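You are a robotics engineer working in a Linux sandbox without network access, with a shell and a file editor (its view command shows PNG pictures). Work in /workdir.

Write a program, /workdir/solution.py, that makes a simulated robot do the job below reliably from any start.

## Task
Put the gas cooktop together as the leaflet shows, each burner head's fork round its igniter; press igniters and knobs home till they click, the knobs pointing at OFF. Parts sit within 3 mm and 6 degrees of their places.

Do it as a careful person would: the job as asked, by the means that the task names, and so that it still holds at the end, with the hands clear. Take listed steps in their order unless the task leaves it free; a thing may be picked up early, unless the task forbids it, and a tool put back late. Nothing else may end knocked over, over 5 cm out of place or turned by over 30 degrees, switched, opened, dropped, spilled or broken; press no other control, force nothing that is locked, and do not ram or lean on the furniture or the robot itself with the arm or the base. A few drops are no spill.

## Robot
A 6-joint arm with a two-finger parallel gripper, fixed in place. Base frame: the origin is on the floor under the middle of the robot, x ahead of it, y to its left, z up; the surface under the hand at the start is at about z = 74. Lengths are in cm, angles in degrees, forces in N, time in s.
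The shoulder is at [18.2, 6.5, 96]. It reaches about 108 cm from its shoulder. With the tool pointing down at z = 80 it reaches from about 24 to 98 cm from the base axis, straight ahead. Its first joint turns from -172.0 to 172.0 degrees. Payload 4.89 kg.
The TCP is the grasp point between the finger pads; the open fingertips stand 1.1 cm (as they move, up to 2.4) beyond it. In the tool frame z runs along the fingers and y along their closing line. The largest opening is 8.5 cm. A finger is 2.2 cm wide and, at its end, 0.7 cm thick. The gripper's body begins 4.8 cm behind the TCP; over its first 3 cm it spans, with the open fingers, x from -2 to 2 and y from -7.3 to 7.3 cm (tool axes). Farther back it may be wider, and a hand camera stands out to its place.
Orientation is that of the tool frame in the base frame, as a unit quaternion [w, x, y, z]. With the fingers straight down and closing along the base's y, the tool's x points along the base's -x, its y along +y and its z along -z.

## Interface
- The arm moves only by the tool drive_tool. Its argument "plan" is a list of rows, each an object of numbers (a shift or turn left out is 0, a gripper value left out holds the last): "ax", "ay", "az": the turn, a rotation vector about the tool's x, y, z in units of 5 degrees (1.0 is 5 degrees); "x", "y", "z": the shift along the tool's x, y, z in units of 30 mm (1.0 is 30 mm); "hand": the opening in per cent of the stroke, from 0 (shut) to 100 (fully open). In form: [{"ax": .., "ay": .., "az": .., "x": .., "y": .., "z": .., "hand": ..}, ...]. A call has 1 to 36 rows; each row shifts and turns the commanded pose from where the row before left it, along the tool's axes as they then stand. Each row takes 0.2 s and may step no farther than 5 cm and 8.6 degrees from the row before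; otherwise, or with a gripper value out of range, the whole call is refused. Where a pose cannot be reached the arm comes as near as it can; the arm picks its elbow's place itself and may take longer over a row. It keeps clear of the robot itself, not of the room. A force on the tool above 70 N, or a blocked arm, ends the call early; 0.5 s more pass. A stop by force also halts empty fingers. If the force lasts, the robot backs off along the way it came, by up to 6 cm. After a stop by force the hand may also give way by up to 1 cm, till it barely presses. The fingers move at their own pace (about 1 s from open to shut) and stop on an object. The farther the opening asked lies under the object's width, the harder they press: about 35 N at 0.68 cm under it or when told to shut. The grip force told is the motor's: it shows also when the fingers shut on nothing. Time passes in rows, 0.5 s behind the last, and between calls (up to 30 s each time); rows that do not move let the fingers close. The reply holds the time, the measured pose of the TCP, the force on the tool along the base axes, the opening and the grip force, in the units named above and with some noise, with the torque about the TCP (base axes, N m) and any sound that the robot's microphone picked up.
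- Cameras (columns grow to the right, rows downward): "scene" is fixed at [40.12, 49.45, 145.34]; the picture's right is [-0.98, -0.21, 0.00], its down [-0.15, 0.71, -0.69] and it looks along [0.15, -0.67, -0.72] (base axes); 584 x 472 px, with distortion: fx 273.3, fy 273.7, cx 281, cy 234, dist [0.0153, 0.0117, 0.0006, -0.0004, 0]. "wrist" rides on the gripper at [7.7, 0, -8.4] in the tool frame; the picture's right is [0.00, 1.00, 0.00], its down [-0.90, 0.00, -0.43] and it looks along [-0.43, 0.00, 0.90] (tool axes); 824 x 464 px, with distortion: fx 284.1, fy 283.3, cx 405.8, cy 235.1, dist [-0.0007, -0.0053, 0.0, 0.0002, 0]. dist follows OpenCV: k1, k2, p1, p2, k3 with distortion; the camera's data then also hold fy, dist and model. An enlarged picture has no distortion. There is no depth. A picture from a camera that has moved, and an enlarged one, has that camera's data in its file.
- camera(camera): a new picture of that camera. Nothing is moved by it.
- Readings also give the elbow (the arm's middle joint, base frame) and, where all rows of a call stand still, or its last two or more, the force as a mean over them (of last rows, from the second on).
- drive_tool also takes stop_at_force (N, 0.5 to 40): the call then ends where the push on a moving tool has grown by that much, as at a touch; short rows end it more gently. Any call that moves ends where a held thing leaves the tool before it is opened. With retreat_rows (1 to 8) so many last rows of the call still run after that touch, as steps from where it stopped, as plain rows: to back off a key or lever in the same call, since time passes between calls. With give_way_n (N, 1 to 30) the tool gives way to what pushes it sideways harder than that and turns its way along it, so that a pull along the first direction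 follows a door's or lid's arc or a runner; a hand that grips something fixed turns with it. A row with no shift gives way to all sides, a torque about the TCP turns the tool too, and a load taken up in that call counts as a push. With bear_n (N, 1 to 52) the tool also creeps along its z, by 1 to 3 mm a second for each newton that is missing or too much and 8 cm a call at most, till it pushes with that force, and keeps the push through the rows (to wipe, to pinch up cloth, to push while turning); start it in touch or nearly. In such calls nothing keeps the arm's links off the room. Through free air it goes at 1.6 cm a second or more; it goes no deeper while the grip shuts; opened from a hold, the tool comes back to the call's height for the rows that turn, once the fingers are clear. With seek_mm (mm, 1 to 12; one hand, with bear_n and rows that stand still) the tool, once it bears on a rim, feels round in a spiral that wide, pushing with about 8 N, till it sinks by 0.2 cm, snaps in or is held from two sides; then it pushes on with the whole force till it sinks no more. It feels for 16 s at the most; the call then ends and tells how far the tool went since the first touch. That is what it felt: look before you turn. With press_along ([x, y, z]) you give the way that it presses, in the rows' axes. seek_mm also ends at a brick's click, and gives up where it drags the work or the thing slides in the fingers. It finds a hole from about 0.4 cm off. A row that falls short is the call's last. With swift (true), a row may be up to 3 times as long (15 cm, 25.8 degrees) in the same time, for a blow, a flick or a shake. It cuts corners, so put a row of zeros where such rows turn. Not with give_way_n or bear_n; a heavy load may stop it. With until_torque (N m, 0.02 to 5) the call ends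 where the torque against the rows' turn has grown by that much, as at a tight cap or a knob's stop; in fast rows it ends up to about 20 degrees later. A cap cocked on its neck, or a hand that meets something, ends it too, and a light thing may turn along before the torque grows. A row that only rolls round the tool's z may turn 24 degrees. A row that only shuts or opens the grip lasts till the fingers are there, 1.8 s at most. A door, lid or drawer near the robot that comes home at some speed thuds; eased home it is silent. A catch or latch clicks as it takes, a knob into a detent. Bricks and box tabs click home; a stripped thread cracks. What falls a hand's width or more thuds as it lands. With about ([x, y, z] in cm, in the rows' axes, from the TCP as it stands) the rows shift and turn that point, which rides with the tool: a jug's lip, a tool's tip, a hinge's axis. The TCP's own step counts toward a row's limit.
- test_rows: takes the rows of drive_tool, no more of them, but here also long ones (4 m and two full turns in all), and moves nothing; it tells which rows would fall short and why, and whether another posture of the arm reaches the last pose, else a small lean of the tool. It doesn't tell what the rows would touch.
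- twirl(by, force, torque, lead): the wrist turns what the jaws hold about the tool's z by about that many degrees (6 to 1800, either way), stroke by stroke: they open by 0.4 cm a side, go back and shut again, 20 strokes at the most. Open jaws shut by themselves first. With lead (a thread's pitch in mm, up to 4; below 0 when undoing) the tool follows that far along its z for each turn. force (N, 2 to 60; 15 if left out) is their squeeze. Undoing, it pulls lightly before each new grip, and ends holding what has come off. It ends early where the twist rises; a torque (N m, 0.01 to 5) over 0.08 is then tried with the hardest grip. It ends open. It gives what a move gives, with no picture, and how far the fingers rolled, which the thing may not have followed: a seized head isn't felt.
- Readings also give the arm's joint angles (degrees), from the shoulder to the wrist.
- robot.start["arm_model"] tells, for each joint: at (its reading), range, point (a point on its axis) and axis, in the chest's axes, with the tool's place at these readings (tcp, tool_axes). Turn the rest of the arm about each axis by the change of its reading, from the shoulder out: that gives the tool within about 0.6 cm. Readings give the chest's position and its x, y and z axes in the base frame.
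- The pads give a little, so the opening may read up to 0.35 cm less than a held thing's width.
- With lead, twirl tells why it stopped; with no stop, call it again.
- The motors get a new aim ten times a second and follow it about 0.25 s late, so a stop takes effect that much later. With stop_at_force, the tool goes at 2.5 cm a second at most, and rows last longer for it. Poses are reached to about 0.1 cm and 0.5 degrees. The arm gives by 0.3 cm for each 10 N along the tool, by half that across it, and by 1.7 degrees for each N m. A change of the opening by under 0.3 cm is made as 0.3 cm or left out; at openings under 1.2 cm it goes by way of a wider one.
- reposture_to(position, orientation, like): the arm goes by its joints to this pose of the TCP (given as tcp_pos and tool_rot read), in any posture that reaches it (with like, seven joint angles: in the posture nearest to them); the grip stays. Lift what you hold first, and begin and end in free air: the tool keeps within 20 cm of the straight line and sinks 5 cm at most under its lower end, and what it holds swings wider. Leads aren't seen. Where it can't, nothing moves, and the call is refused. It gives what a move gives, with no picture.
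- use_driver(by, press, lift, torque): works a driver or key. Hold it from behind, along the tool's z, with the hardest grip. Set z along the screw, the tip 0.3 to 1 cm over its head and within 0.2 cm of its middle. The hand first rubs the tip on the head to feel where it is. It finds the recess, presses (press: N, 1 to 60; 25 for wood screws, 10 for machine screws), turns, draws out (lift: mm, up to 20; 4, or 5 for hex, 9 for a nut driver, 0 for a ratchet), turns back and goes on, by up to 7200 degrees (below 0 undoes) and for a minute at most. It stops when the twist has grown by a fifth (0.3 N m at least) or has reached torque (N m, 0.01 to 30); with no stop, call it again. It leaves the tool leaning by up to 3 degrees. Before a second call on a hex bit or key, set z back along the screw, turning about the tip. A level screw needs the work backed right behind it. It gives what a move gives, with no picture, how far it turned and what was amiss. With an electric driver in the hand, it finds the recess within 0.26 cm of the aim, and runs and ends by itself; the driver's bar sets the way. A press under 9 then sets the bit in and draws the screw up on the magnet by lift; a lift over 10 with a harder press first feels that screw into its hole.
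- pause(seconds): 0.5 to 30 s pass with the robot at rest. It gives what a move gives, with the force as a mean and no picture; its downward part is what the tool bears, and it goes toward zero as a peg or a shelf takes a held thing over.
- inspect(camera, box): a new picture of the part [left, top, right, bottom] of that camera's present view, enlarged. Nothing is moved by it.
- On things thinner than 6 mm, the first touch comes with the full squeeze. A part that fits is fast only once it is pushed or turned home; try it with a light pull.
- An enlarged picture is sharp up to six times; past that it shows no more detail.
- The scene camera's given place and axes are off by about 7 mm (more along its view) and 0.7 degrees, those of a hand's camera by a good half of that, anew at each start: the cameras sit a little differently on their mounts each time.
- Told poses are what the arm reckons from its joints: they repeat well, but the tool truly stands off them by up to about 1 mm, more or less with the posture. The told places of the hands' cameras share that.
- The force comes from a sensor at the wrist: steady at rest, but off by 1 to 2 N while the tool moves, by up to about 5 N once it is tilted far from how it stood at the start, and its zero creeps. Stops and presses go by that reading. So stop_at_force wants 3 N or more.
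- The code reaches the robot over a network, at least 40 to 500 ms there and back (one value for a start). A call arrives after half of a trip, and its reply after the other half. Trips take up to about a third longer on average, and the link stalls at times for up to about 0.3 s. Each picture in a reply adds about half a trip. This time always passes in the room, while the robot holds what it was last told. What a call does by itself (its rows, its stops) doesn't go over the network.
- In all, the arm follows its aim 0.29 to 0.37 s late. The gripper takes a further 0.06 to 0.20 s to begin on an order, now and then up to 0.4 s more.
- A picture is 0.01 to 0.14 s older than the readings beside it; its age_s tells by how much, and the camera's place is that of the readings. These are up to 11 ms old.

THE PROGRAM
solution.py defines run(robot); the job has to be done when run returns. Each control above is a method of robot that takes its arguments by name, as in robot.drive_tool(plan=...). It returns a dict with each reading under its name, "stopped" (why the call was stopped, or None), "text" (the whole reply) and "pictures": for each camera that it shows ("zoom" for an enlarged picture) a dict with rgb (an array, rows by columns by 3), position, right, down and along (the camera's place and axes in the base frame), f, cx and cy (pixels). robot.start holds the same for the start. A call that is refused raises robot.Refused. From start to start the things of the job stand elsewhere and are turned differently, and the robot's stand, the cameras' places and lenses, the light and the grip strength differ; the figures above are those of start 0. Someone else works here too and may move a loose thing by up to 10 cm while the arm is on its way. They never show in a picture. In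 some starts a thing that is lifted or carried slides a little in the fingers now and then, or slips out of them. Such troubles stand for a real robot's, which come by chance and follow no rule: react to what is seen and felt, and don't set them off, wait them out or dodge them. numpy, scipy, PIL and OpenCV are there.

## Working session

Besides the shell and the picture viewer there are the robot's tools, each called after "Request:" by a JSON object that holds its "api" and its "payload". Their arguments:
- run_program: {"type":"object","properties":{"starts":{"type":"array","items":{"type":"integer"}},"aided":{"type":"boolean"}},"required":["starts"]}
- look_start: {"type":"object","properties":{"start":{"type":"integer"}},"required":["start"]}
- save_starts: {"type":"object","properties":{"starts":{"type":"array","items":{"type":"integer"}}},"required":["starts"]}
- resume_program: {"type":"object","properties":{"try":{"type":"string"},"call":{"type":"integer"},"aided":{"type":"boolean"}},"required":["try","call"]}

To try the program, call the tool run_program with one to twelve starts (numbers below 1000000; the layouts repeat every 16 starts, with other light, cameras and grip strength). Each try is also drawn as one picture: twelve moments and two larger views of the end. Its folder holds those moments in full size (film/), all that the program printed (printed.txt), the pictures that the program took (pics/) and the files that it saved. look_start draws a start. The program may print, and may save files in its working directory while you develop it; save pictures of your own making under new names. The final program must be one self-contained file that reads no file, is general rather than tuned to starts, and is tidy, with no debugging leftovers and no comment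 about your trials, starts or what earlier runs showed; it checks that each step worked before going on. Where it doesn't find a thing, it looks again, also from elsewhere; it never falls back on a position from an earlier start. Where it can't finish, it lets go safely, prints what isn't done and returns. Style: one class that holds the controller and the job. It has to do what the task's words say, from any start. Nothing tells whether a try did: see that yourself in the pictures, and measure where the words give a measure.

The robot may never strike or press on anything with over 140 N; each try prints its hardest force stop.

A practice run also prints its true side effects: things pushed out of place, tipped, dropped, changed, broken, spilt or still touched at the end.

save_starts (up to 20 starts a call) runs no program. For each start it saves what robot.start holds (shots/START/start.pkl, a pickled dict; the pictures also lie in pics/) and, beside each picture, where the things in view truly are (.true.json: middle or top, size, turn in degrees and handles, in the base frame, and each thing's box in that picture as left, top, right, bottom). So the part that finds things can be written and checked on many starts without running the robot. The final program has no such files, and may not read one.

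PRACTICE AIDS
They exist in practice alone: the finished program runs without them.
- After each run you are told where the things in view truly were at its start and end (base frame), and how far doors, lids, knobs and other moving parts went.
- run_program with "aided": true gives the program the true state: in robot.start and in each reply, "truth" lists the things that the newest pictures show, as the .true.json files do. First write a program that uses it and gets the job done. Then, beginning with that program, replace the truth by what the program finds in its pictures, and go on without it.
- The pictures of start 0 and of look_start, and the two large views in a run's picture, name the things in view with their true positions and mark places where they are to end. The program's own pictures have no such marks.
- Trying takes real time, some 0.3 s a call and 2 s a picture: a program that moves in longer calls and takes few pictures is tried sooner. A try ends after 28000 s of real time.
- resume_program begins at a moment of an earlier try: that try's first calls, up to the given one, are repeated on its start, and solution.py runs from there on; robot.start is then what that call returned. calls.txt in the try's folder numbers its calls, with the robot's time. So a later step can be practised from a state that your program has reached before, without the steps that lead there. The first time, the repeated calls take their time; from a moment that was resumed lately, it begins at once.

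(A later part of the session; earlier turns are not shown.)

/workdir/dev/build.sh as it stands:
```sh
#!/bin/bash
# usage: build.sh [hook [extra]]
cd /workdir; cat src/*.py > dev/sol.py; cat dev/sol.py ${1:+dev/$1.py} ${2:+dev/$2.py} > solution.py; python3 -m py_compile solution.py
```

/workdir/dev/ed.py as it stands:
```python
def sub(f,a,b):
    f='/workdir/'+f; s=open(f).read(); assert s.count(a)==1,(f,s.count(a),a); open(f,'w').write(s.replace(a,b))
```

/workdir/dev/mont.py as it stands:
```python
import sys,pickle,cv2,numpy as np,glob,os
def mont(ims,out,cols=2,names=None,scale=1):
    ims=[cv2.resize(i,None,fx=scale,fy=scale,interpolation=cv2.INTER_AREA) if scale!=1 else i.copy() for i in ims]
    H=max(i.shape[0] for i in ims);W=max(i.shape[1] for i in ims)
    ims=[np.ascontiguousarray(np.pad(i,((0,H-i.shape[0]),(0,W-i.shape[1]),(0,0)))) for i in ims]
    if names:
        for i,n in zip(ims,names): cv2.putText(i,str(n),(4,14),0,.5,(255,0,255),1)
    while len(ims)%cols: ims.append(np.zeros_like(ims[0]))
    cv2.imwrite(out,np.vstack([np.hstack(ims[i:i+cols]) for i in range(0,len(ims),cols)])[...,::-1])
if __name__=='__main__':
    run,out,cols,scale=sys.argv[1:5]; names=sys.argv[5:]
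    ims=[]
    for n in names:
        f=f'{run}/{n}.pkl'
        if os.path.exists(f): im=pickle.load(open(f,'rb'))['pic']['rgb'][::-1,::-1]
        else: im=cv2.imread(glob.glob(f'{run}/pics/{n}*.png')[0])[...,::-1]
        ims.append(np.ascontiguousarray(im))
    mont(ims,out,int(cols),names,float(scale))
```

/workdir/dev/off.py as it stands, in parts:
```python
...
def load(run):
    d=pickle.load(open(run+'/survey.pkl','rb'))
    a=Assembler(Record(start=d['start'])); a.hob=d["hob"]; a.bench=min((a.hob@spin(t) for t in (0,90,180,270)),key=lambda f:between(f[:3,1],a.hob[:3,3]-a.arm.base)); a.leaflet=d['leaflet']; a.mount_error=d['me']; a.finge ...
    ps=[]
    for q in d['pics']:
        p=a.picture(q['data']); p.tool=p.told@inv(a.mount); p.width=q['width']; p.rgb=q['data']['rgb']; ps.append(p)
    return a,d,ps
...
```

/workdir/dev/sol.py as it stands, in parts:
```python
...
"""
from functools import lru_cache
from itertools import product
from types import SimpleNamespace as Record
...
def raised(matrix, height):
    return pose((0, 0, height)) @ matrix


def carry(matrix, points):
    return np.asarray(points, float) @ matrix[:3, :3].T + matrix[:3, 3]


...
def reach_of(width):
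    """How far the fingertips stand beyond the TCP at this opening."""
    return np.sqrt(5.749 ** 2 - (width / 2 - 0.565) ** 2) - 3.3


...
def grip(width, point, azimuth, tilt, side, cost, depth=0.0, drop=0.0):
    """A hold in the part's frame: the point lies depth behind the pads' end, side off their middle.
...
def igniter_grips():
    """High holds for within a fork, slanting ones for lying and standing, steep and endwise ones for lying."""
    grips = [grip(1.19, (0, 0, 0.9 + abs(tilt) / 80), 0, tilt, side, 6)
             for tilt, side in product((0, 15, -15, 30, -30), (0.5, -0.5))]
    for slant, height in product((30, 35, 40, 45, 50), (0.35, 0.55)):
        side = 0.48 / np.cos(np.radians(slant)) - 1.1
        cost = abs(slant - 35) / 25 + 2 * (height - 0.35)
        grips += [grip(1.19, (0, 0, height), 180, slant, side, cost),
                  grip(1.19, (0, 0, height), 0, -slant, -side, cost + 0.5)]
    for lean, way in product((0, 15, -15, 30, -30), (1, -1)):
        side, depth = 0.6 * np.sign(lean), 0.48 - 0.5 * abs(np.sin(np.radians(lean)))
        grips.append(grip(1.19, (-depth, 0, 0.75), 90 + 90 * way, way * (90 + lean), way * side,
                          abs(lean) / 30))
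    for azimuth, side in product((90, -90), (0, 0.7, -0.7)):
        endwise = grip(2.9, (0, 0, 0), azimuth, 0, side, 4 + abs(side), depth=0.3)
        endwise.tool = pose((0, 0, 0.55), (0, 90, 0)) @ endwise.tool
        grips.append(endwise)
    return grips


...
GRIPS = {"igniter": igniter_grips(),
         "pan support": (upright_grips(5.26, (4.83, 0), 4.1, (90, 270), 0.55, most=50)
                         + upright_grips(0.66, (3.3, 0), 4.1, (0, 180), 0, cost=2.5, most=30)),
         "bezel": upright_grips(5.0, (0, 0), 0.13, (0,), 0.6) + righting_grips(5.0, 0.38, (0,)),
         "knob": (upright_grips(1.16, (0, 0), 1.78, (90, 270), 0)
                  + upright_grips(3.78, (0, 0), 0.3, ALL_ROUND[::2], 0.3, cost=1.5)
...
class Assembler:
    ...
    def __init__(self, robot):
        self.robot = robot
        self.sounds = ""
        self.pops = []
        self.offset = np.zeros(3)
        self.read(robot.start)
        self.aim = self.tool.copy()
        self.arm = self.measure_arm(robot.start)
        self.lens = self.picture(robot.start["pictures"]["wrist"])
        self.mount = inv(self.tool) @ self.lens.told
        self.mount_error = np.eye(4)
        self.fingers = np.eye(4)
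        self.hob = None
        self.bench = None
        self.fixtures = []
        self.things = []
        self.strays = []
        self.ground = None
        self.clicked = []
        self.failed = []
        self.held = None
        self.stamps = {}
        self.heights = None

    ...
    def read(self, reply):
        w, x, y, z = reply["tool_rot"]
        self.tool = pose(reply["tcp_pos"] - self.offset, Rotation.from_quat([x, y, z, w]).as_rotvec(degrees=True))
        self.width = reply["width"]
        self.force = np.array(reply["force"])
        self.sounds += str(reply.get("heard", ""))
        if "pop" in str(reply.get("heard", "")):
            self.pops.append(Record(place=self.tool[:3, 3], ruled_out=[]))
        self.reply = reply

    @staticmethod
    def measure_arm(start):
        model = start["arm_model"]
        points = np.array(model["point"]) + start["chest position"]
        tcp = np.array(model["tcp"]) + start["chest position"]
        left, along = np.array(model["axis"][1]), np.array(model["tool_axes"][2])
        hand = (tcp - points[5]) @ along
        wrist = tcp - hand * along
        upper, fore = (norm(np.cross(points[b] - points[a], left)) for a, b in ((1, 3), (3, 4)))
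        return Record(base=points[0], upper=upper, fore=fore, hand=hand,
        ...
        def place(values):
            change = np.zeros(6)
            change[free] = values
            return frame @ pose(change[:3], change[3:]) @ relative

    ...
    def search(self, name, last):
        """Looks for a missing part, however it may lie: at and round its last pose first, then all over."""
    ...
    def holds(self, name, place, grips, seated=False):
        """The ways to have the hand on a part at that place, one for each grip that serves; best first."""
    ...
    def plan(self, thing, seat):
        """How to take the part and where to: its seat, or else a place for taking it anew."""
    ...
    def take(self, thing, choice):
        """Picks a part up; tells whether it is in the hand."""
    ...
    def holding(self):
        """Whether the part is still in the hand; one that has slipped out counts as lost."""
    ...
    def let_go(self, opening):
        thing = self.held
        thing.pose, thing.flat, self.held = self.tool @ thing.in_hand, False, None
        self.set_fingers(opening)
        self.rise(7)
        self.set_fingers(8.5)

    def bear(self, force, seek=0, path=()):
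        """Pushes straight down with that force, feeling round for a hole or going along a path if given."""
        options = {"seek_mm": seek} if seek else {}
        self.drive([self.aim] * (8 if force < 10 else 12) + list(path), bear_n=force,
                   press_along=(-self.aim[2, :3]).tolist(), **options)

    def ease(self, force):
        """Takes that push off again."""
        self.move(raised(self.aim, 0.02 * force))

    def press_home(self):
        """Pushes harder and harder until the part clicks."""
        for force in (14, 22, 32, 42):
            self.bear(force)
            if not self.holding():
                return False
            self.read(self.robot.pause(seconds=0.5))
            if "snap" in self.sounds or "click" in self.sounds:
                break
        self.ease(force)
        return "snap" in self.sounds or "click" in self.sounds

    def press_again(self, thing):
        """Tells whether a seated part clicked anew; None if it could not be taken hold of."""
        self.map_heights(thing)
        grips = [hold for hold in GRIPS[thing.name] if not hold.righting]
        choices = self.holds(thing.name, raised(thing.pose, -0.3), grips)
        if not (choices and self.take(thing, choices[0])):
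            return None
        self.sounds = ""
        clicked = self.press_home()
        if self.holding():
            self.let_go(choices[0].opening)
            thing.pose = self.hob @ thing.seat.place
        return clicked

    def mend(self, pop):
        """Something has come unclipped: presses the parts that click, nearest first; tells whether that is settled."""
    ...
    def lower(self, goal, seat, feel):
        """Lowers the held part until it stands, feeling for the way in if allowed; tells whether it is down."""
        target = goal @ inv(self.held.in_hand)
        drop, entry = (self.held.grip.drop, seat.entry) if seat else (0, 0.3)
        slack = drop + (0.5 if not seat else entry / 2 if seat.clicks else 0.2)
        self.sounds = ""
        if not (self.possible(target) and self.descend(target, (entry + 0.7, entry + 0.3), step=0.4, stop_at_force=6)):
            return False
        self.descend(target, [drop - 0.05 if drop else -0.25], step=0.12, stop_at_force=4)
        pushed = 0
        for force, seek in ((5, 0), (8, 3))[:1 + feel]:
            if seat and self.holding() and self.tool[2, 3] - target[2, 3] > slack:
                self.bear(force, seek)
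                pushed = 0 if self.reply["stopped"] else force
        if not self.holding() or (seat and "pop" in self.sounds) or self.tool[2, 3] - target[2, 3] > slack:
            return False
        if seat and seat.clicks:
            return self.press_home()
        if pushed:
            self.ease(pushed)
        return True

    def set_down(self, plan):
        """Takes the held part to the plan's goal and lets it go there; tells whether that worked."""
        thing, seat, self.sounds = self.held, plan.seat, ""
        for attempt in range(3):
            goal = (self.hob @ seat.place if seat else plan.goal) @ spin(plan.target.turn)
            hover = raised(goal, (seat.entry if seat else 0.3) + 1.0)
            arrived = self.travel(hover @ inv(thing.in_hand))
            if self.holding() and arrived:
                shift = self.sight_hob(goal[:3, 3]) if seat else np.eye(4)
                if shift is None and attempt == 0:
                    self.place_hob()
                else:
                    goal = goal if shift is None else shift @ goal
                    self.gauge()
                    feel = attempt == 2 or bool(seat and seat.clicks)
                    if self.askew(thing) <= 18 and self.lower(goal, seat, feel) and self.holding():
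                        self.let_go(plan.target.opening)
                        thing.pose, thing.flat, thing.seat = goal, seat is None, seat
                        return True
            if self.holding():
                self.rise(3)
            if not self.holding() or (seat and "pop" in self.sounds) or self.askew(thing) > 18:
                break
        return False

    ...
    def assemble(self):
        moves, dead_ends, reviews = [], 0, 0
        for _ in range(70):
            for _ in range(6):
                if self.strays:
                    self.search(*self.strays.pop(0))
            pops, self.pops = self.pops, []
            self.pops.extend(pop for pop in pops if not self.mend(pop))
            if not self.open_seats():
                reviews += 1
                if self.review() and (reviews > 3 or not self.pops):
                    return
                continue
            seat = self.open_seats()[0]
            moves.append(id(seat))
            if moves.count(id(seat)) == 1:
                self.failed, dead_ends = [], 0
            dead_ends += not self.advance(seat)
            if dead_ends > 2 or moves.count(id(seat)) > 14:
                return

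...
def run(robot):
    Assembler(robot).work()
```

```bash
cd /workdir && sed -n 112,222p runs/033_start19/log.txt | cut -c1-175; echo; sed -n 145,165p runs/033_start22/log.txt | cut -c1-175; sed -n 255,272p runs/033_start22/log.txt | cut -c1-175
```

```text
   fit#159 hob d=(0.02 -0.04 0.03|0.0 0.0 0.0) o0.95 i0.86 s0.40 g0.03 
   fit#160 small burner head d=(-0.04 0.03 0.02|-0.2 -0.1 0.0) o0.99 i0.93 s1.00 g0.04 
   stage h=2.66 err [ 0.02 -0.02 -0.02] [ 0.36  0.08 -0.22] F [-0.4  0.1 -0.2]
   stage h=2.26 err [-0.01 -0.    0.02] [-0.14 -0.22  0.29] F [-0.5  0.1 -0.5]
   #163 stop=4 stop: row 22: touch F [0.1, -0.2, 1.2] w 4.75 z 83.01 
   stage h=-0.25 err [ 0.03 -0.02  0.27] [-0.1  -0.06  0.29] F [ 0.1 -0.2  1.2]
#163 lower (True, '(0.03 0.03 0.02|0.1 -0.1 0.3)', 'Fz', 1.2) 
   fit#167 small burner head d=(0.04 -0.01 0.03|-0.1 0.1 0.5) o0.99 i0.95 s0.93 g0.02 
#167 advance ==== small small burner head True open 8 t=308 cpu=33 
   fit#169 igniter d=(0.02 -0.01 0.10|0.2 0.9 -0.0) o0.97 i1.00 s1.00 g0.02 
   #174  stop:  F [-0.3, -2.6, 10.0] w 0.0 z 84.46 pop
   #175  stop:  F [-0.1, 0.0, 0.1] w 2.99 z 84.49 snap
#177 lose LOST igniter at (10.5 5.9 1.85 tilt 0) 
#177 take (False, 'w', 0.0) 
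#179 attitudes ['(10.5 5.6 2.13 tilt 1)'] 
#181 triangulate (1.9, 2.1, '(10.5 5.8 1.81 tilt 0)') 
#181 examine ('(10.5 5.8 1.81 tilt 0)', '', 'SEATED') [3s]
#181 search igniter missing [] [3s]
   fit#183 igniter d=(0.06 -0.04 0.12|-0.1 -0.0 -0.0) o0.97 i1.00 s1.00 g0.06 
#191 lose LOST igniter at (10.5 5.8 1.81 tilt 0) 
#191 take (False, 'w', 0.0) 
#191 press_again igniter None popsnap 
   fit#193 igniter d=(-0.03 0.04 0.17|0.2 1.0 -0.0) o0.94 i1.00 s1.00 g0.03 
#198 take (True, 'w', 1.17) 
   #199 bear=14 stop:  F [-1.5, 1.3, 13.6] w 1.17 z 83.77 
   #201 bear=22 stop:  F [-2.3, 2.4, 21.6] w 1.17 z 83.75 
   #203 bear=32 stop:  F [-1.7, 1.4, 27.2] w 1.17 z 82.86 
   #205 bear=42 stop:  F [-3.8, 4.1, 42.8] w 1.17 z 82.62 
   #207  stop:  F [0.2, -1.6, 23.2] w 1.17 z 82.63 pop
   #208  stop:  F [0.1, -0.4, 0.5] w 3.04 z 82.64 snap
#210 press_again igniter False popsnap 
#210 mend False 
#212 attitudes ['(10.5 5.7 2.14 tilt 1)'] 
#214 triangulate (1.89, 2.0, '(10.5 5.8 1.85 tilt 1)') 
#214 examine ('(10.5 5.8 1.85 tilt 1)', '', 'SEATED') [3s]
#214 search igniter missing [] [3s]
#214 advance ==== small igniter False open 8 t=400 cpu=41 [3s]
#214 search igniter missing [] 
   fit#216 igniter d=(0.13 -0.01 0.16|-1.1 0.6 0.0) o0.94 i1.00 s1.00 g0.02 
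#221 take (True, 'w', 1.17) 
   #222 bear=14 stop:  F [-2.0, 2.0, 13.5] w 1.17 z 83.89 
   #224 bear=22 stop:  F [-2.8, 3.5, 21.5] w 1.17 z 83.87 
   #226 bear=32 stop:  F [-1.8, 2.2, 26.8] w 1.17 z 82.98 
   #228 bear=42 stop:  F [-4.5, 4.7, 40.4] w 1.17 z 82.6 
   #230  stop:  F [0.1, -0.7, 24.1] w 1.17 z 82.61 pop
   #231  stop:  F [0.1, -0.2, 0.7] w 3.04 z 82.6 snap
#233 press_again igniter False popsnap 
   fit#235 igniter d=(0.08 -0.01 0.09|-0.1 -0.0 -0.0) o0.92 i1.00 s1.00 g0.03 
#240 take (True, 'w', 1.17) 
   #241 bear=14 stop:  F [-1.7, 2.4, 13.5] w 1.17 z 83.87 
   #243 bear=22 stop:  F [-2.3, 3.2, 20.3] w 1.17 z 83.86 
   #245 bear=32 stop:  F [-2.4, 3.6, 29.2] w 1.17 z 83.49 
   #247 bear=42 stop:  F [-2.0, 1.7, 41.0] w 1.17 z 82.64 
   #249  stop:  F [1.7, -2.6, 22.8] w 1.17 z 82.64 pop
   #250  stop:  F [1.1, 1.0, 3.4] w 3.04 z 82.66 snap
#252 press_again igniter False popsnap 
#252 mend True 
   fit#254 igniter d=(0.10 -0.00 0.16|-0.5 0.7 0.0) o0.99 i1.00 s1.00 g0.05 
#259 take (True, 'w', 1.17) 
   #260 bear=14 stop:  F [-1.9, 2.0, 14.1] w 1.17 z 84.41 
   #262 bear=22 stop:  F [-2.8, 2.9, 20.9] w 1.17 z 84.41 
   #264 bear=32 stop:  F [-2.1, 2.1, 30.1] w 1.17 z 83.91 
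   #266 bear=42 stop:  F [-3.4, 3.9, 41.9] w 1.17 z 83.88 
   #268  stop:  F [-1.5, 0.7, 23.4] w 1.17 z 83.88 pop
   #269  stop:  F [0.2, 0.5, 0.9] w 3.04 z 83.91 snap
#271 press_again igniter False popsnap 
#271 mend True 
#271 plan large flame cap at (-35.6 -18.8 -4.97 tilt 0) cost 0.5 w5.8 tilt 0->0 open 7.6 seat 
   fit#273 large flame cap d=(0.04 -0.17 0.03|0.0 0.0 0.0) o0.96 i0.96 s1.00 g0.06 
#278 take (True, 'w', 5.81) 
   fit#280 hob d=(0.03 0.08 0.01|0.0 0.0 -0.0) o0.97 i0.81 s0.25 g0.03 
   fit#281 large flame cap d=(-0.03 0.01 0.01|0.1 0.2 -0.0) o0.99 i0.87 s1.00 g0.04 
   stage h=1.55 err [-0.01  0.05  0.03] [0.11 0.06 0.25] F [-0.2  0.1  0. ]
   stage h=1.15 err [ 0.04 -0.04 -0.01] [-0.44 -0.09 -0.26] F [-0.1  0.3  0.5]
   #284 stop=4 stop: row 12: touch F [-0.1, -0.2, 0.8] w 5.81 z 84.04 
   stage h=-0.25 err [-0.03  0.03  0.25] [ 0.12  0.06 -0.26] F [-0.1 -0.2  0.8]
#284 lower (True, '(-0.05 0.01 -0.00|0.0 0.1 -0.3)', 'Fz', 0.8) 
   fit#288 large flame cap d=(-0.04 0.02 -0.02|0.1 0.0 0.0) o1.00 i0.87 s1.00 g0.02 
#288 advance ==== large large flame cap True open 7 t=538 cpu=43 
   fit#290 igniter d=(0.10 0.04 0.14|0.2 1.0 -0.0) o0.96 i1.00 s1.00 g0.03 
   #295  stop:  F [0.2, -1.9, 1.1] w 1.17 z 83.91 pop
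#295 take (True, 'w', 1.17) 
   #296 bear=14 stop:  F [-0.9, -1.7, 12.7] w 1.17 z 83.91 snap
#301 press_again igniter True snap 
#301 mend True 
   fit#303 igniter d=(0.10 -0.00 0.16|-0.3 0.6 -0.0) o0.99 i1.00 s1.00 g0.04 
#308 take (True, 'w', 1.17) 
   #309 bear=14 stop:  F [-1.3, 2.1, 14.1] w 1.17 z 84.41 
   #311 bear=22 stop:  F [-1.9, 2.9, 21.0] w 1.17 z 84.41 
   #313 bear=32 stop:  F [-1.7, 1.8, 28.3] w 1.17 z 83.89 
   #315 bear=42 stop:  F [-3.8, 3.6, 41.8] w 1.17 z 83.86 
   #317  stop:  F [-1.4, 1.0, 22.1] w 1.17 z 83.86 pop
#320 press_again igniter False pop 
   fit#322 igniter d=(0.08 0.03 0.14|0.2 1.1 -0.0) o0.96 i1.00 s1.00 g0.05 
#327 take (True, 'w', 1.17) 
   #328 bear=14 stop:  F [-1.6, 1.7, 13.3] w 1.17 z 83.9 
   #330 bear=22 stop:  F [-2.7, 3.4, 22.0] w 1.17 z 83.88 
   #332 bear=32 stop:  F [-3.5, 3.7, 27.2] w 1.17 z 83.1 
   #334 bear=42 stop:  F [-7.4, 3.9, 41.1] w 1.17 z 82.59 
   #336  stop:  F [-3.6, -1.1, 23.6] w 1.17 z 82.59 pop
   #337  stop:  F [0.4, 0.0, 0.9] w 3.04 z 82.6 snap
#339 press_again igniter False popsnap 
#339 mend True 
   fit#341 igniter d=(0.07 0.04 0.15|-0.0 0.2 -0.0) o0.97 i1.00 s1.00 g0.03 
#346 take (True, 'w', 1.17) 
   #347 bear=14 stop:  F [-1.3, 2.7, 14.9] w 1.17 z 84.42 snap
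#352 press_again igniter True snap 
#352 mend True 
#352 plan small flame cap at (34.0 -6.5 -5.02 tilt 0) cost 0.5 w4.8 tilt 0->0 open 6.6 seat 
   fit#354 small flame cap d=(0.10 -0.02 0.05|0.0 0.0 0.0) o0.98 i0.89 s1.00 g0.04 
#359 take (True, 'w', 4.73) 

   stage h=2.66 err [-0.04  0.01  0.03] [ 0.28  0.12 -0.36] F [ 0.2 -0.5 -0.2]
   stage h=2.26 err [ 0.   -0.1   0.03] [-0.21 -0.03 -0.03] F [ 0.4 -0.4 -0.7]
   #209 stop=4 stop: row 21: touch F [0.0, -0.6, 0.6] w 4.8 z 83.11 
   stage h=-0.25 err [ 0.05 -0.05  0.22] [-0.13  0.05  0.29] F [ 0.  -0.6  0.6]
#209 lower (True, '(0.05 0.05 -0.03|-0.0 -0.1 0.3)', 'Fz', 0.6) 
   fit#213 small burner head d=(0.04 0.06 0.01|-0.0 0.0 -0.6) o0.92 i0.94 s1.00 g0.01 
#213 advance ==== small small burner head True open 8 t=466 cpu=42 
   fit#215 igniter d=(-0.00 0.01 0.16|0.3 0.6 -0.0) o0.93 i1.00 s1.00 g0.02 
#223 lose LOST igniter at (10.5 5.8 1.82 tilt 0) 
#223 take (False, 'w', 0.0) 
#225 attitudes ['(10.5 5.8 2.01 tilt 3)'] 
#227 triangulate (1.93, 2.3, '(10.5 5.8 1.81 tilt 1)') 
#227 examine ('(10.5 5.8 1.81 tilt 1)', '', 'SEATED') 
#227 search igniter missing [] 
#227 plan large flame cap at (-24.3 -4.0 -5.02 tilt 0) cost 0.5 w5.8 tilt 0->0 open 7.6 seat 
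   fit#229 large flame cap d=(-0.06 0.02 0.05|0.0 0.0 0.0) o0.98 i0.88 s1.00 g0.03 
#234 take (True, 'w', 5.75) 
   fit#236 hob d=(0.01 0.06 0.02|0.0 0.0 0.0) o0.97 i0.75 s0.26 g0.02 
   fit#237 large flame cap d=(0.01 0.00 0.03|0.3 0.2 0.0) o0.98 i0.86 s1.00 g0.02 
   stage h=1.55 err [ 0.01 -0.03 -0.05] [ 0.26 -0.35  0.16] F [ 0.4  0.1 -0.3]
   stage h=1.15 err [-0.01  0.12  0.03] [-0.47 -0.03  0.15] F [-0.3 -0.1 -0.7]
   #366 bear=14 stop:  F [-3.0, 1.7, 15.3] w 1.2 z 84.14 
   #368 bear=22 stop:  F [-5.0, 4.7, 20.8] w 1.2 z 84.05 snap
#370 lower (True, '(0.01 0.02 -0.04|0.2 0.2 0.1)', 'Fz', 11.5) 
   fit#374 knob d=(-0.03 -0.03 -0.01|0.0 -0.1 1.0) o1.00 i0.95 s1.00 g0.02 mark 0.91
#374 advance ==== small knob True open 0 t=792 cpu=53 
   fit#376 knob d=(-0.04 -0.02 -0.02|0.1 -0.2 0.9) o0.99 i0.92 s1.00 g0.02 mark 0.88
#381 take (True, 'w', 1.2) 
   #394  stop:  F [-0.2, 2.3, -0.8] w 1.2 z 84.9 pop
#395 INJECT POP knob 1 6
   fit#400 knob d=(-0.10 -0.01 0.13|0.1 -0.0 -0.6) o1.00 i0.91 s1.00 g0.05 mark 0.88
#405 take (True, 'w', 1.2) 
   #406 bear=14 stop:  F [-0.7, 1.4, 15.0] w 1.2 z 84.09 
   #408 bear=22 stop:  F [-2.2, 2.4, 22.5] w 1.2 z 83.97 snap
#413 press_again knob True snap 
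#413 mend True 
   fit#415 knob d=(-0.01 -0.07 -0.03|-0.4 -0.8 1.0) o0.97 i0.80 s1.00 g0.04 mark 0.93
   fit#416 igniter d=(-0.00 -0.02 0.06|1.1 0.8 -0.0) o0.96 i0.93 s0.63 g0.04 
   fit#417 large burner head d=(-0.02 -0.04 0.01|0.4 0.1 -0.3) o0.98 i0.81 s0.34 g0.04 
```

```bash
cd /workdir && grep -l "pop" runs/*/log.txt; for f in $(grep -l "pop" runs/*/log.txt | grep -v 033_); do echo == $f; grep -n -B3 -A3 "pop" $f | cut -c1-150 | head -30; done | head -120
```

```text
runs/017_start2/log.txt
runs/025_start10/log.txt
runs/030_start19/log.txt
runs/033_start19/log.txt
runs/033_start22/log.txt
== runs/017_start2/log.txt
78-   fit#140 large burner head d=(-0.02 0.02 -0.07|0.1 0.1 -0.0) o1.00 i0.99 s1.00 
79-   #143 stop=4 stop: row 18: touch F [-0.4, -0.8, 0.3] w 5.72 z 83.81 
80-   #144 bear=5 stop:  F [1.2, 0.0, 3.5] w 5.72 z 83.8 
81:   #145 bear=8 seek=3 stop: row 8: it sank and bears again, or is held from two sides F [0.1, 0.5, 0.7] w 5.68 z 83.51 pop
82-#145 lower (False, '(-0.27 0.17 0.27|0.5 0.3 0.4)', 'Fz', 0.7) 
83-   #146  stop:  F [-0.5, -0.3, -1.6] w 5.68 z 86.53 snap
84-   fit#148 hob d=(-0.06 -0.02 0.05|0.0 0.0 -0.0) o1.00 i0.85 s0.14 
--
87-   fit#150 large burner head d=(0.00 -0.00 -0.00|0.0 -0.0 -0.0) o0.99 i0.96 s1.00 
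88-   #153 stop=4 stop: row 11: touch F [0.6, -0.1, -0.3] w 5.68 z 84.59 
89-   #154 bear=5 stop:  F [3.3, -1.5, 2.6] w 5.68 z 84.29 
90:   #155 bear=8 seek=3 stop: row 8: it sank and bears again, or is held from two sides F [-1.4, -1.4, 0.5] w 5.72 z 83.15 pop
91-#155 lower (True, '(-0.16 0.18 -0.09|-0.5 1.5 -1.5)', 'Fz', 0.5) 
92-   fit#159 large burner head d=(-0.03 0.04 0.00|-0.0 -0.0 -2.6) o0.96 i0.98 s1.00 
93-#159 advance ==== large large burner head True open 9 t=334 cpu=38 
== runs/025_start10/log.txt
58-   #93 bear=22 stop:  F [-2.9, 1.8, 23.0] w 1.2 z 82.33 
59-   #95 bear=32 stop:  F [-4.4, 4.2, 33.2] w 1.2 z 82.31 
60-   #97 bear=42 stop:  F [-7.5, 7.2, 43.6] w 1.2 z 82.3 snap
61:   #99  stop:  F [-2.0, 2.1, 22.2] w 1.2 z 82.35 pop
62-#99 lower (True, '(0.05 -0.07 0.23|0.7 1.2 0.4)', 'Fz', 22.2) 
63-   fit#103 igniter d=(0.08 0.05 0.20|0.1 0.4 -0.0) o0.98 i0.83 s0.79 
64-#103 advance ==== large igniter True open 11 t=192 cpu=34 
== runs/030_start19/log.txt
268-   fit#365 pan support d=(0.03 -0.00 0.06|0.0 0.0 -0.1) o0.91 i0.60 s0.97 g0.02 
269-#370 take (True, 'w', 5.28) 
270-#371 INJECT DROP pan support (16.9 5.5 5.11 tilt 0)
271:   #372  stop:  F [-0.6, -0.1, 0.6] w 6.45 z 90.25 pop
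272-#375 lose LOST pan support at (17.0 5.6 5.11 tilt 0) 
273-#375 set_down False 
274-#375 advance ==== small pan support True open 5 t=765 cpu=155 
```

```bash
cd /workdir && python3 - <<'E'
import glob,re,collections
c=collections.Counter()
for f in sorted(glob.glob('runs/0[23]*/log.txt')):
    if '033_' in f: continue
    name=None; last=None
    for l in open(f):
        m=re.search(r' plan (.*?) at',l)
        if m: name=m[1]
        m=re.search(r'bear=(\d+)',l)
        if m: last=int(m[1])
        if 'snap' in l and 'stop:' in l: c[name,last]+=1
print(sorted(c.items(),key=str))
E
grep -h "stop:" runs/*/log.txt | sed 's/.* z [0-9.]* *//' | sort | uniq -c | sort -rn | head
```

```text
[(('igniter', 14), 26), (('igniter', 22), 25), (('igniter', 42), 1), (('knob', 14), 9), (('knob', 22), 37)]
    779 
    152 snap
     63 {}
     40 pop
     16 of": [180.0, -170.0]}
     10 of": [180.0, -160.0]}
      8 of": [170.0, -170.0]}
      8 of": [130.0, -210.0]}
      7 of": [160.0, -180.0]}
      6 of": [70.0, -270.0]}
```

```bash
cd /workdir && python3 - <<'E'
import sys; sys.path.insert(0,'dev')
from ed import sub
sub('src/a_geom.py','from functools import lru_cache\n','import re\nfrom functools import lru_cache\n')
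sub('src/a_geom.py','''grips = [grip(1.19, (0, 0, 0.9 + abs(tilt) / 80), 0, tilt, side, 6)
''','''grips = [grip(1.19, (0, 0, 0.9 + abs(tilt) / 80), 0, tilt, side, 6 + abs(tilt) / 15)
''')
sub('src/b_arm.py','''        self.sounds += str(reply.get("heard", ""))
        if "pop" in str(reply.get("heard", "")):
            self.pops.append(Record(place=self.tool[:3, 3], ruled_out=[]))
        self.reply = reply
''','''        self.reply = reply
        for sound in re.findall("pop|snap|click", str(reply.get("heard", ""))):
            self.hear(sound)

    def hear(self, sound):
        """A pop is a part coming unclipped; a snap with the hand at the same place is it going home again."""
        self.pops = [pop for pop in self.pops if norm(pop.place[:2] - self.tool[:2, 3]) > 1.5]
        self.sounds.append("pop" if sound == "pop" else "snap")
        if sound == "pop":
            self.pops.append(Record(place=self.tool[:3, 3], ruled_out=[]))
''')
sub('src/b_arm.py','self.sounds = ""','self.sounds = []')
sub('src/d_job.py','''    def press_home(self):
        """Pushes harder and harder until the part clicks."""
        for force in (14, 22, 32, 42):
            self.bear(force)
            if not self.holding():
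                return False
            self.read(self.robot.pause(seconds=0.5))
            if "snap" in self.sounds or "click" in self.sounds:
                break
        self.ease(force)
        return "snap" in self.sounds or "click" in self.sounds
''','''    def press_home(self, forces):
        """Pushes harder and harder until the part clicks."""
        for force in forces:
            self.bear(force)
            if not self.holding():
                return False
            self.read(self.robot.pause(seconds=0.5))
            if "snap" in self.sounds:
                break
        self.ease(force)
        return "snap" in self.sounds
''')
sub('src/d_job.py','''        choices = self.holds(thing.name, raised(thing.pose, -0.3), grips)
        if not (choices and self.take(thing, choices[0])):
            return None
        self.sounds = ""
        clicked = self.press_home()
        if self.holding():
            self.let_go(choices[0].opening)
''','''        choices = self.holds(thing.name, raised(thing.pose, -0.3), grips)
        choice = min(choices, key=lambda choice: self.failed.count(id(choice.grip)), default=None)
        if choice is None or not self.take(thing, choice):
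            return None
        self.sounds = []
        clicked = self.press_home((14, 24))
        if self.holding():
            self.let_go(choice.opening)
''')
sub('src/d_job.py','''        self.sounds = ""
        if not (self.possible''','''        self.sounds = []
        if not (self.possible''')
sub('src/d_job.py','return self.press_home()','return self.press_home((14, 22, 32, 42))')
sub('src/d_job.py','self.held, plan.seat, ""','self.held, plan.seat, []')
sub('src/d_job.py','''            pops, self.pops = self.pops, []
            self.pops.extend(pop for pop in pops if not self.mend(pop))
''','''            pops, self.pops = self.pops, []
            unsettled = [pop for pop in pops if not self.mend(pop)]
            self.pops += unsettled
''')
E
grep -n 'sounds' src/*.py; python3 - <<'E'
import sys; sys.path.insert(0,'/workdir/dev')
import subprocess; subprocess.run('cd /workdir; dev/build.sh hook_dbg x_pop',shell=True)
from sol import *
for g in GRIPS['igniter'][:10]:
    tips=carry(g.tool,[(x,0,reach_of(1.19)) for x in (-1.1,1.1)])
    print(g.tilt,g.cost,tips[:,[0,2]].round(2).tolist())
E
```

```text
src/b_arm.py:19:        self.sounds = []
src/b_arm.py:55:        self.sounds.append("pop" if sound == "pop" else "snap")
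src/d_job.py:373:            if "snap" in self.sounds:
src/d_job.py:376:        return "snap" in self.sounds
src/d_job.py:386:        self.sounds = []
src/d_job.py:410:        self.sounds = []
src/d_job.py:419:        if not self.holding() or (seat and "pop" in self.sounds) or self.tool[2, 3] - target[2, 3] > slack:
src/d_job.py:429:        thing, seat, self.sounds = self.held, plan.seat, []
src/d_job.py:448:            if not self.holding() or (seat and "pop" in self.sounds) or self.askew(thing) > 18:
0 6.0 [[1.6, 0.9], [-0.6, 0.9]]
0 6.0 [[0.6, 0.9], [-1.6, 0.9]]
15 7.0 [[1.55, 1.5], [-0.58, 0.93]]
15 7.0 [[0.58, 1.24], [-1.55, 0.67]]
-15 7.0 [[1.55, 0.67], [-0.58, 1.24]]
-15 7.0 [[0.58, 0.93], [-1.55, 1.5]]
30 8.0 [[1.39, 2.07], [-0.52, 0.98]]
30 8.0 [[0.52, 1.57], [-1.39, 0.48]]
-30 8.0 [[1.39, 0.48], [-0.52, 1.58]]
-30 8.0 [[0.52, 0.98], [-1.39, 2.08]]
```

Request:
{"api": "run_program", "payload": {"starts": [19,22]}}

```text
start 19: the program ran to its end; ended at 696 s after 410 calls; force stops 0; side effects: none; picture: runs/034_start19/film.png
truly, at the start (base frame, cm): two-burner cooktop body middle [69.9, -31.4, 77.6], turned -134.0 degrees; large drip ring middle [96.6, 14.5, 74.6], turned -166.0 degrees; large burner head middle [88.8, -15.3, 75.0], turned -148.0 degrees; large flame cap middle [81.0, 7.1, 74.7], turned 144.0 degrees; pan support middle [101.8, -7.8, 76.7], turned -50.0 degrees; chrome bezel middle [66.7, -6.7, 74.4], turned -157.0 degrees; small drip ring middle [23.1, -47.7, 74.6], turned -102.0 degrees; small burner head middle [47.0, -40.6, 75.0], turned 109.0 degrees; small flame cap middle [41.7, -51.7, 74.7], turned -76.0 degrees; pan support middle [52.2, -64.5, 76.7], turned 24.0 degrees; chrome bezel middle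 [41.7, -30.1, 74.4], turned -116.0 degrees; gas knob middle [82.4, -7.4, 75.5], turned -119.0 degrees; white igniter middle [60.2, -16.1, 74.6], turned 163.0 degrees; gas knob middle [32.4, -39.1, 75.5], turned 54.0 degrees; white igniter middle [52.6, -20.4, 74.6], turned -27.0 degrees
truly, at the end (base frame, cm): two-burner cooktop body middle [69.9, -31.4, 77.6], turned -134.0 degrees; large drip ring middle [78.2, -28.0, 79.6], turned 164.0 degrees; large burner head middle [78.3, -28.8, 81.0], turned -89.0 degrees; large flame cap middle [78.2, -28.1, 82.1], turned 101.0 degrees; pan support middle [78.2, -28.1, 81.7], turned -44.0 degrees; chrome bezel middle [69.5, -19.8, 79.4], turned -170.0 degrees; small drip ring middle [66.8, -39.9, 79.6], turned -56.0 degrees; small burner head middle [66.9, -40.6, 81.0], turned -89.0 degrees; small flame cap middle [66.9, -39.8, 82.1], turned -44.0 degrees; pan support middle [66.9, -39.9, 81.7], turned 46.0 degrees; chrome bezel middle [58.2, -31.6, 79.4], turned -99.0 degrees; gas knob middle [69.5, -19.7, 81.4], turned -134.0 degrees; white igniter middle [66.9, -43.1, 81.4], turned -106.0 degrees; gas knob middle [58.2, -31.6, 81.4], turned -134.0 degrees; white igniter middle [78.3, -31.8, 81.4], turned -103.0 degrees; gas cooktop leaflet middle [94.9, -45.4, 87.3], turned -140.0 degrees
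truly, parts that move: red mailer right inner wall turns from 90 (shut) to 0 (open) degrees: 0 at the start, 0 to 0 on the way, 0 at the end; red mailer right wall top turns from 90 (shut) to 0 (open) degrees: 0 at the start, 0 to 0 on the way, 0 at the end

start 22: the program ran to its end; ended at 880 s after 436 calls; force stops 0; side effects: none; picture: runs/034_start22/film.png
truly, at the start (base frame, cm): two-burner cooktop body middle [68.6, -15.0, 77.6], turned -137.0 degrees; large drip ring middle [89.2, 24.1, 74.6], turned -10.0 degrees; large burner head middle [93.7, 1.0, 75.0], turned 20.0 degrees; large flame cap middle [83.7, 4.4, 74.7], turned -125.0 degrees; pan support middle [107.9, 12.9, 76.7], turned -100.0 degrees; chrome bezel middle [75.6, 13.1, 74.4], turned 11.0 degrees; small drip ring middle [29.3, -33.5, 74.6], turned -150.0 degrees; small burner head middle [55.2, -37.0, 75.0], turned -70.0 degrees; small flame cap middle [44.5, -31.4, 74.7], turned 117.0 degrees; pan support middle [47.4, -56.8, 76.7], turned 108.0 degrees; chrome bezel middle [39.4, -21.2, 74.4], turned -159.0 degrees; gas knob middle [66.3, 10.0, 75.5], turned -127.0 degrees; white igniter middle [61.5, 4.2, 74.6], turned 42.0 degrees; gas knob middle [46.4, -11.2, 75.5], turned 174.0 degrees; white igniter middle [50.7, -2.5, 74.6], turned 21.0 degrees; poaching cup middle [29.9, -74.6, 76.3], turned -75.0 degrees
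truly, at the end (base frame, cm): two-burner cooktop body middle [68.6, -15.0, 77.6], turned -137.0 degrees; large drip ring middle [77.1, -12.2, 79.6], turned 0.0 degrees; large burner head middle [77.1, -12.9, 81.0], turned -92.0 degrees; large flame cap middle [77.1, -12.2, 82.1], turned 173.0 degrees; pan support middle [77.2, -12.1, 81.7], turned -137.0 degrees; chrome bezel middle [69.0, -3.3, 79.4], turned -22.0 degrees; small drip ring middle [65.1, -23.3, 79.6], turned -122.0 degrees; small burner head middle [65.1, -23.9, 81.0], turned -92.0 degrees; small flame cap middle [65.1, -23.3, 82.1], turned 130.0 degrees; pan support middle [65.2, -23.3, 81.7], turned 133.0 degrees; chrome bezel middle [57.0, -14.5, 79.4], turned -146.0 degrees; gas knob middle [69.0, -3.3, 81.4], turned -137.0 degrees; white igniter middle [77.0, -15.9, 81.4], turned -63.0 degrees; gas knob middle [57.0, -14.5, 81.4], turned -137.0 degrees; white igniter middle [65.0, -26.5, 81.4], turned -169.0 degrees; gas cooktop leaflet middle [90.0, -35.6, 87.3], turned -124.0 degrees
truly, parts that move: red mailer right inner wall turns from 90 (shut) to 0 (open) degrees: 0 at the start, 0 to 0 on the way, 0 at the end
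```

```bash
cd /workdir && for r in 034_start22 034_start19; do echo == $r; grep -nE "INJECT|mend|press_again|pop|review|LOST|take \(False" runs/$r/log.txt | cut -c1-170 | head -40; done
```

```text
== 034_start22
40:#52 lose LOST large drip ring at (-33.8 -10.3 -2.25 tilt 0) 
52:#67 lose LOST large drip ring at (-8.2 3.5 2.75 tilt 0) 
149:   #215  stop:  F [0.4, -0.4, -0.2] w 1.16 z 84.84 pop
150:#216 INJECT POP igniter 1 4
155:#235 press_again igniter True ['snap'] 
156:#235 mend True 
259:   #399  stop:  F [-2.5, 2.9, -1.7] w 1.2 z 84.91 pop
260:#400 INJECT POP knob 1 5
265:#418 press_again knob True ['snap'] 
266:#418 mend True 
281:#434 review True 
== 034_start19
125:   #187  stop:  F [-0.2, 0.5, 0.2] w 1.21 z 84.81 pop
126:#188 INJECT POP igniter 1 4
132:#209 press_again igniter True ['snap'] 
133:#209 mend True 
236:   #373  stop:  F [-3.2, 2.7, 0.6] w 1.21 z 84.93 pop
237:#374 INJECT POP knob 1 5
242:#392 press_again knob True ['snap'] 
243:#392 mend True 
258:#408 review True 
```

```bash
cd /workdir && cat dev/st.py dev/t10.py; python3 - <<'E'
import json,glob,numpy as np
for k in range(16):
    th={}
    for f in glob.glob(f'/workdir/shots/{k}/pics/*.true.json')+glob.glob(f'/workdir/shots/{k}/*.true.json'):
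        d=json.load(open(f)); 
        if k==0 and not th: print(str(d)[:400])
        for t in (d if isinstance(d,list) else d.get('things',[])): th[(t['name'],tuple(np.round(t.get('middle',t.get('top',[0,0,0])),0)))]=t
    kit=('cooktop','drip ring','burner head','flame cap','pan support','bezel','gas knob','igniter')
    hob=[t for (n,_),t in th.items() if 'cooktop body' in n][0]
    print(k,np.round(hob['middle'][:2]),{a:b for a,b in hob.items() if 'turn' in a},'maxr %.0f minr %.0f'%(max(np.hypot(p[0]-6,p[1]) for (n,p) in th if any(x in n for x in kit) and 'leaflet' not in n),min(np.hypot(p[0]-6,p[1]) for (n,p) in th if any(x in n for x in kit))),[(n,[int(x) for x in p]) for (n,p) in th if not any(x in n for x in kit)])
E
```

```text
# offline state loader
import sys,pickle,glob,time,json
sys.path.insert(0,'/workdir/dev')
from sol import *
from mont import mont
np.set_printoptions(precision=2,suppress=True,linewidth=150,legacy='1.25')
def state(f):
    d=pickle.load(open(f,'rb')); st=int(f.split('start')[1].split('/')[0].split('_')[0])
    sf=f.rsplit('/',1)[0]+'/start.pkl'
    import os
    a=Assembler(Record(start=pickle.load(open(sf if os.path.exists(sf) else f'/workdir/shots/{st%16}/start.pkl','rb'))))
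    a.hob=d['hob']; a.bench=d['bench']; a.mount_error=d['me']; a.mount=d.get('mount',a.mount); a.fingers=d['fingers']; a.fixtures=[(LEAFLET,p) for p in d['fixtures']]
    a.things=[Record(name=t['name'],pose=t['pose'],flat=t['flat'],score=1.8,seat=None if t['seat'] is None else SEATS[t['seat']]) for t in d['things']]
    a.ground=d.get('ground'); 
    ps=[Record(**p) for p in d.get('pictures',[])]
    for p in ps:
        q=Assembler.picture(dict(rgb=p.rgb,right=(1,0,0),down=(0,1,0),along=(0,0,1),position=(0,0,0),f=1,cx=0,cy=0)); p.tone=q.tone; p.colour=q.colour
    a.map_heights()
    return a,d,ps
def pt(a,m): m=inv(a.hob)@m; return '(%.1f %.1f %.2f tilt %.0f)'%(*m[:3,3],between(m[:3,2],UP))
def draw(a,p,im,shape,place,col=(255,0,255),gap=0.1):
    seen=inv(a.eye(p))@place
    pts=edges_of(shape,inv(seen)[:3,3],gap)[0]
    for u,v in to_pixels(p,carry(seen,pts)):
        if 0<=u<im.shape[1]-1 and 0<=v<im.shape[0]-1: im[int(round(v)),int(round(u))]=col
def loadpic(a,run,n):
    calls=[int(l.split()[0]) for l in open('/workdir/runs/%s/calls.txt'%run) if l.split()[-1] in('camera','inspect')]
    f=sorted(glob.glob('/workdir/runs/%s/pics/*.png'%run),key=lambda x:int(x.rsplit('/',1)[1].split('_')[0]))[2+calls.index(n)]
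    d=json.load(open(f[:-4]+'.json')); d['rgb']=cv2.imread(f)[...,::-1].copy()
    p=Assembler.picture(d); p.rgb=d['rgb']; p.tool=p.told@inv(a.mount); p.width=8.5; return p
# planner regression on recorded plan states
from st import *
for f in sorted(glob.glob('/workdir/runs/017_start*/plan*.pkl')):
    a,d,_=state(f); t=a.things[d['thing']]; t0=time.time(); r=a.plan(t,SEATS[d['seat']])
    print(f[14:],t.name,'cost %.1f'%r.cost,'' if r.cost==np.inf else ('seat' if r.seat else 'stage',r.source.grip.tilt),'%.1fs'%(time.time()-t0))
{'time_s': 0.0, 'things': [{'name': 'two-burner cooktop body', 'centre': [65.8, -28.5, 77.6], 'size': [34.2, 24.7, 7.3], 'yaw': -135.0, 'tilt': 0, 'foot_top_z': [74.0, 81.3], 'box': [356, 178, 623, 405]}, {'name': 'large drip ring', 'centre': [82.5, 16.3, 74.6], 'size': [13.0, 13.0, 1.2], 'yaw': -15.0, 'tilt': 0, 'foot_top_z': [74.0, 75.2], 'box': [671, 342, 746, 391]}, {'name': 'large burner headTraceback (most recent call last):
  File "<stdin>", line 10, in <module>
KeyError: 'middle'
```

```bash
cd /workdir && python3 - <<'E'
import json,glob,numpy as np
for k in range(16):
    th={}
    for f in glob.glob(f'/workdir/shots/{k}/pics/*.true.json')+glob.glob(f'/workdir/shots/{k}/*.true.json'):
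        d=json.load(open(f)); 
        for t in d['things']: th[(t['name'],tuple(np.round(t.get('centre',t.get('top',[0,0,0])),0)))]=t
    kit=('cooktop','drip ring','burner head','flame cap','pan support','bezel','gas knob','igniter')
    hob=[t for (n,_),t in th.items() if 'cooktop body' in n][0]
    a=np.radians(hob['yaw']); R=np.array([[np.cos(a),np.sin(a)],[-np.sin(a),np.cos(a)]])
    P=np.array([R@(np.array(p[:2])-hob['centre'][:2]) for (n,p) in th if any(x in n for x in kit) and 'leaflet' not in n])
    print(k,np.round(hob['centre'][:2]),hob['yaw'],P.min(0).round(),P.max(0).round(),'maxr %.0f minr %.0f'%(max(np.hypot(p[0]-6,p[1]) for (n,p) in th if any(x in n for x in kit) and 'leaflet' not in n),min(np.hypot(p[0]-6,p[1]) for (n,p) in th if any(x in n for x in kit))),[(n,(R@(np.array(p[:2])-hob['centre'][:2])).round().tolist(),t.get('size')) for (n,p),t in th.items() if not any(x in n for x in kit)])
E
```

```text
0 [ 66. -28.] -135.0 [-43. -26.] [38. 12.] maxr 90 minr 42 []
1 [ 71. -33.] -132.0 [-45. -23.] [44. 17.] maxr 105 minr 49 []
2 [ 70. -36.] -135.0 [-44. -21.] [42. 16.] maxr 105 minr 52 []
3 [ 70. -31.] -134.0 [-51. -24.] [45. 10.] maxr 96 minr 47 []
4 [ 81. -38.] 52.0 [-46. -14.] [48. 24.] maxr 106 minr 59 []
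5 [ 66. -25.] -135.0 [-41. -22.] [46. 19.] maxr 101 minr 44 []
6 [ 69. -15.] -137.0 [-48. -22.] [44. 17.] maxr 103 minr 39 []
7 [ 70. -22.] -135.0 [-47. -20.] [38. 27.] maxr 102 minr 44 []
8 [ 74. -18.] -135.0 [-39. -21.] [40. 13.] maxr 104 minr 43 []
9 [ 70. -29.] -135.0 [-43. -22.] [41. 20.] maxr 107 minr 48 []
10 [ 68. -19.] -136.0 [-48. -21.] [39. 18.] maxr 103 minr 39 []
11 [ 70. -36.] -131.0 [-40. -21.] [45. 14.] maxr 101 minr 52 []
12 [ 77. -22.] -135.0 [-42. -23.] [48. 20.] maxr 97 minr 52 []
13 [ 66. -26.] -135.0 [-46. -20.] [43. 26.] maxr 105 minr 43 []
14 [ 76. -24.] -127.0 [-42. -25.] [43. 18.] maxr 104 minr 45 []
15 [ 72. -24.] -134.0 [-47. -24.] [47. 11.] maxr 102 minr 45 []
```

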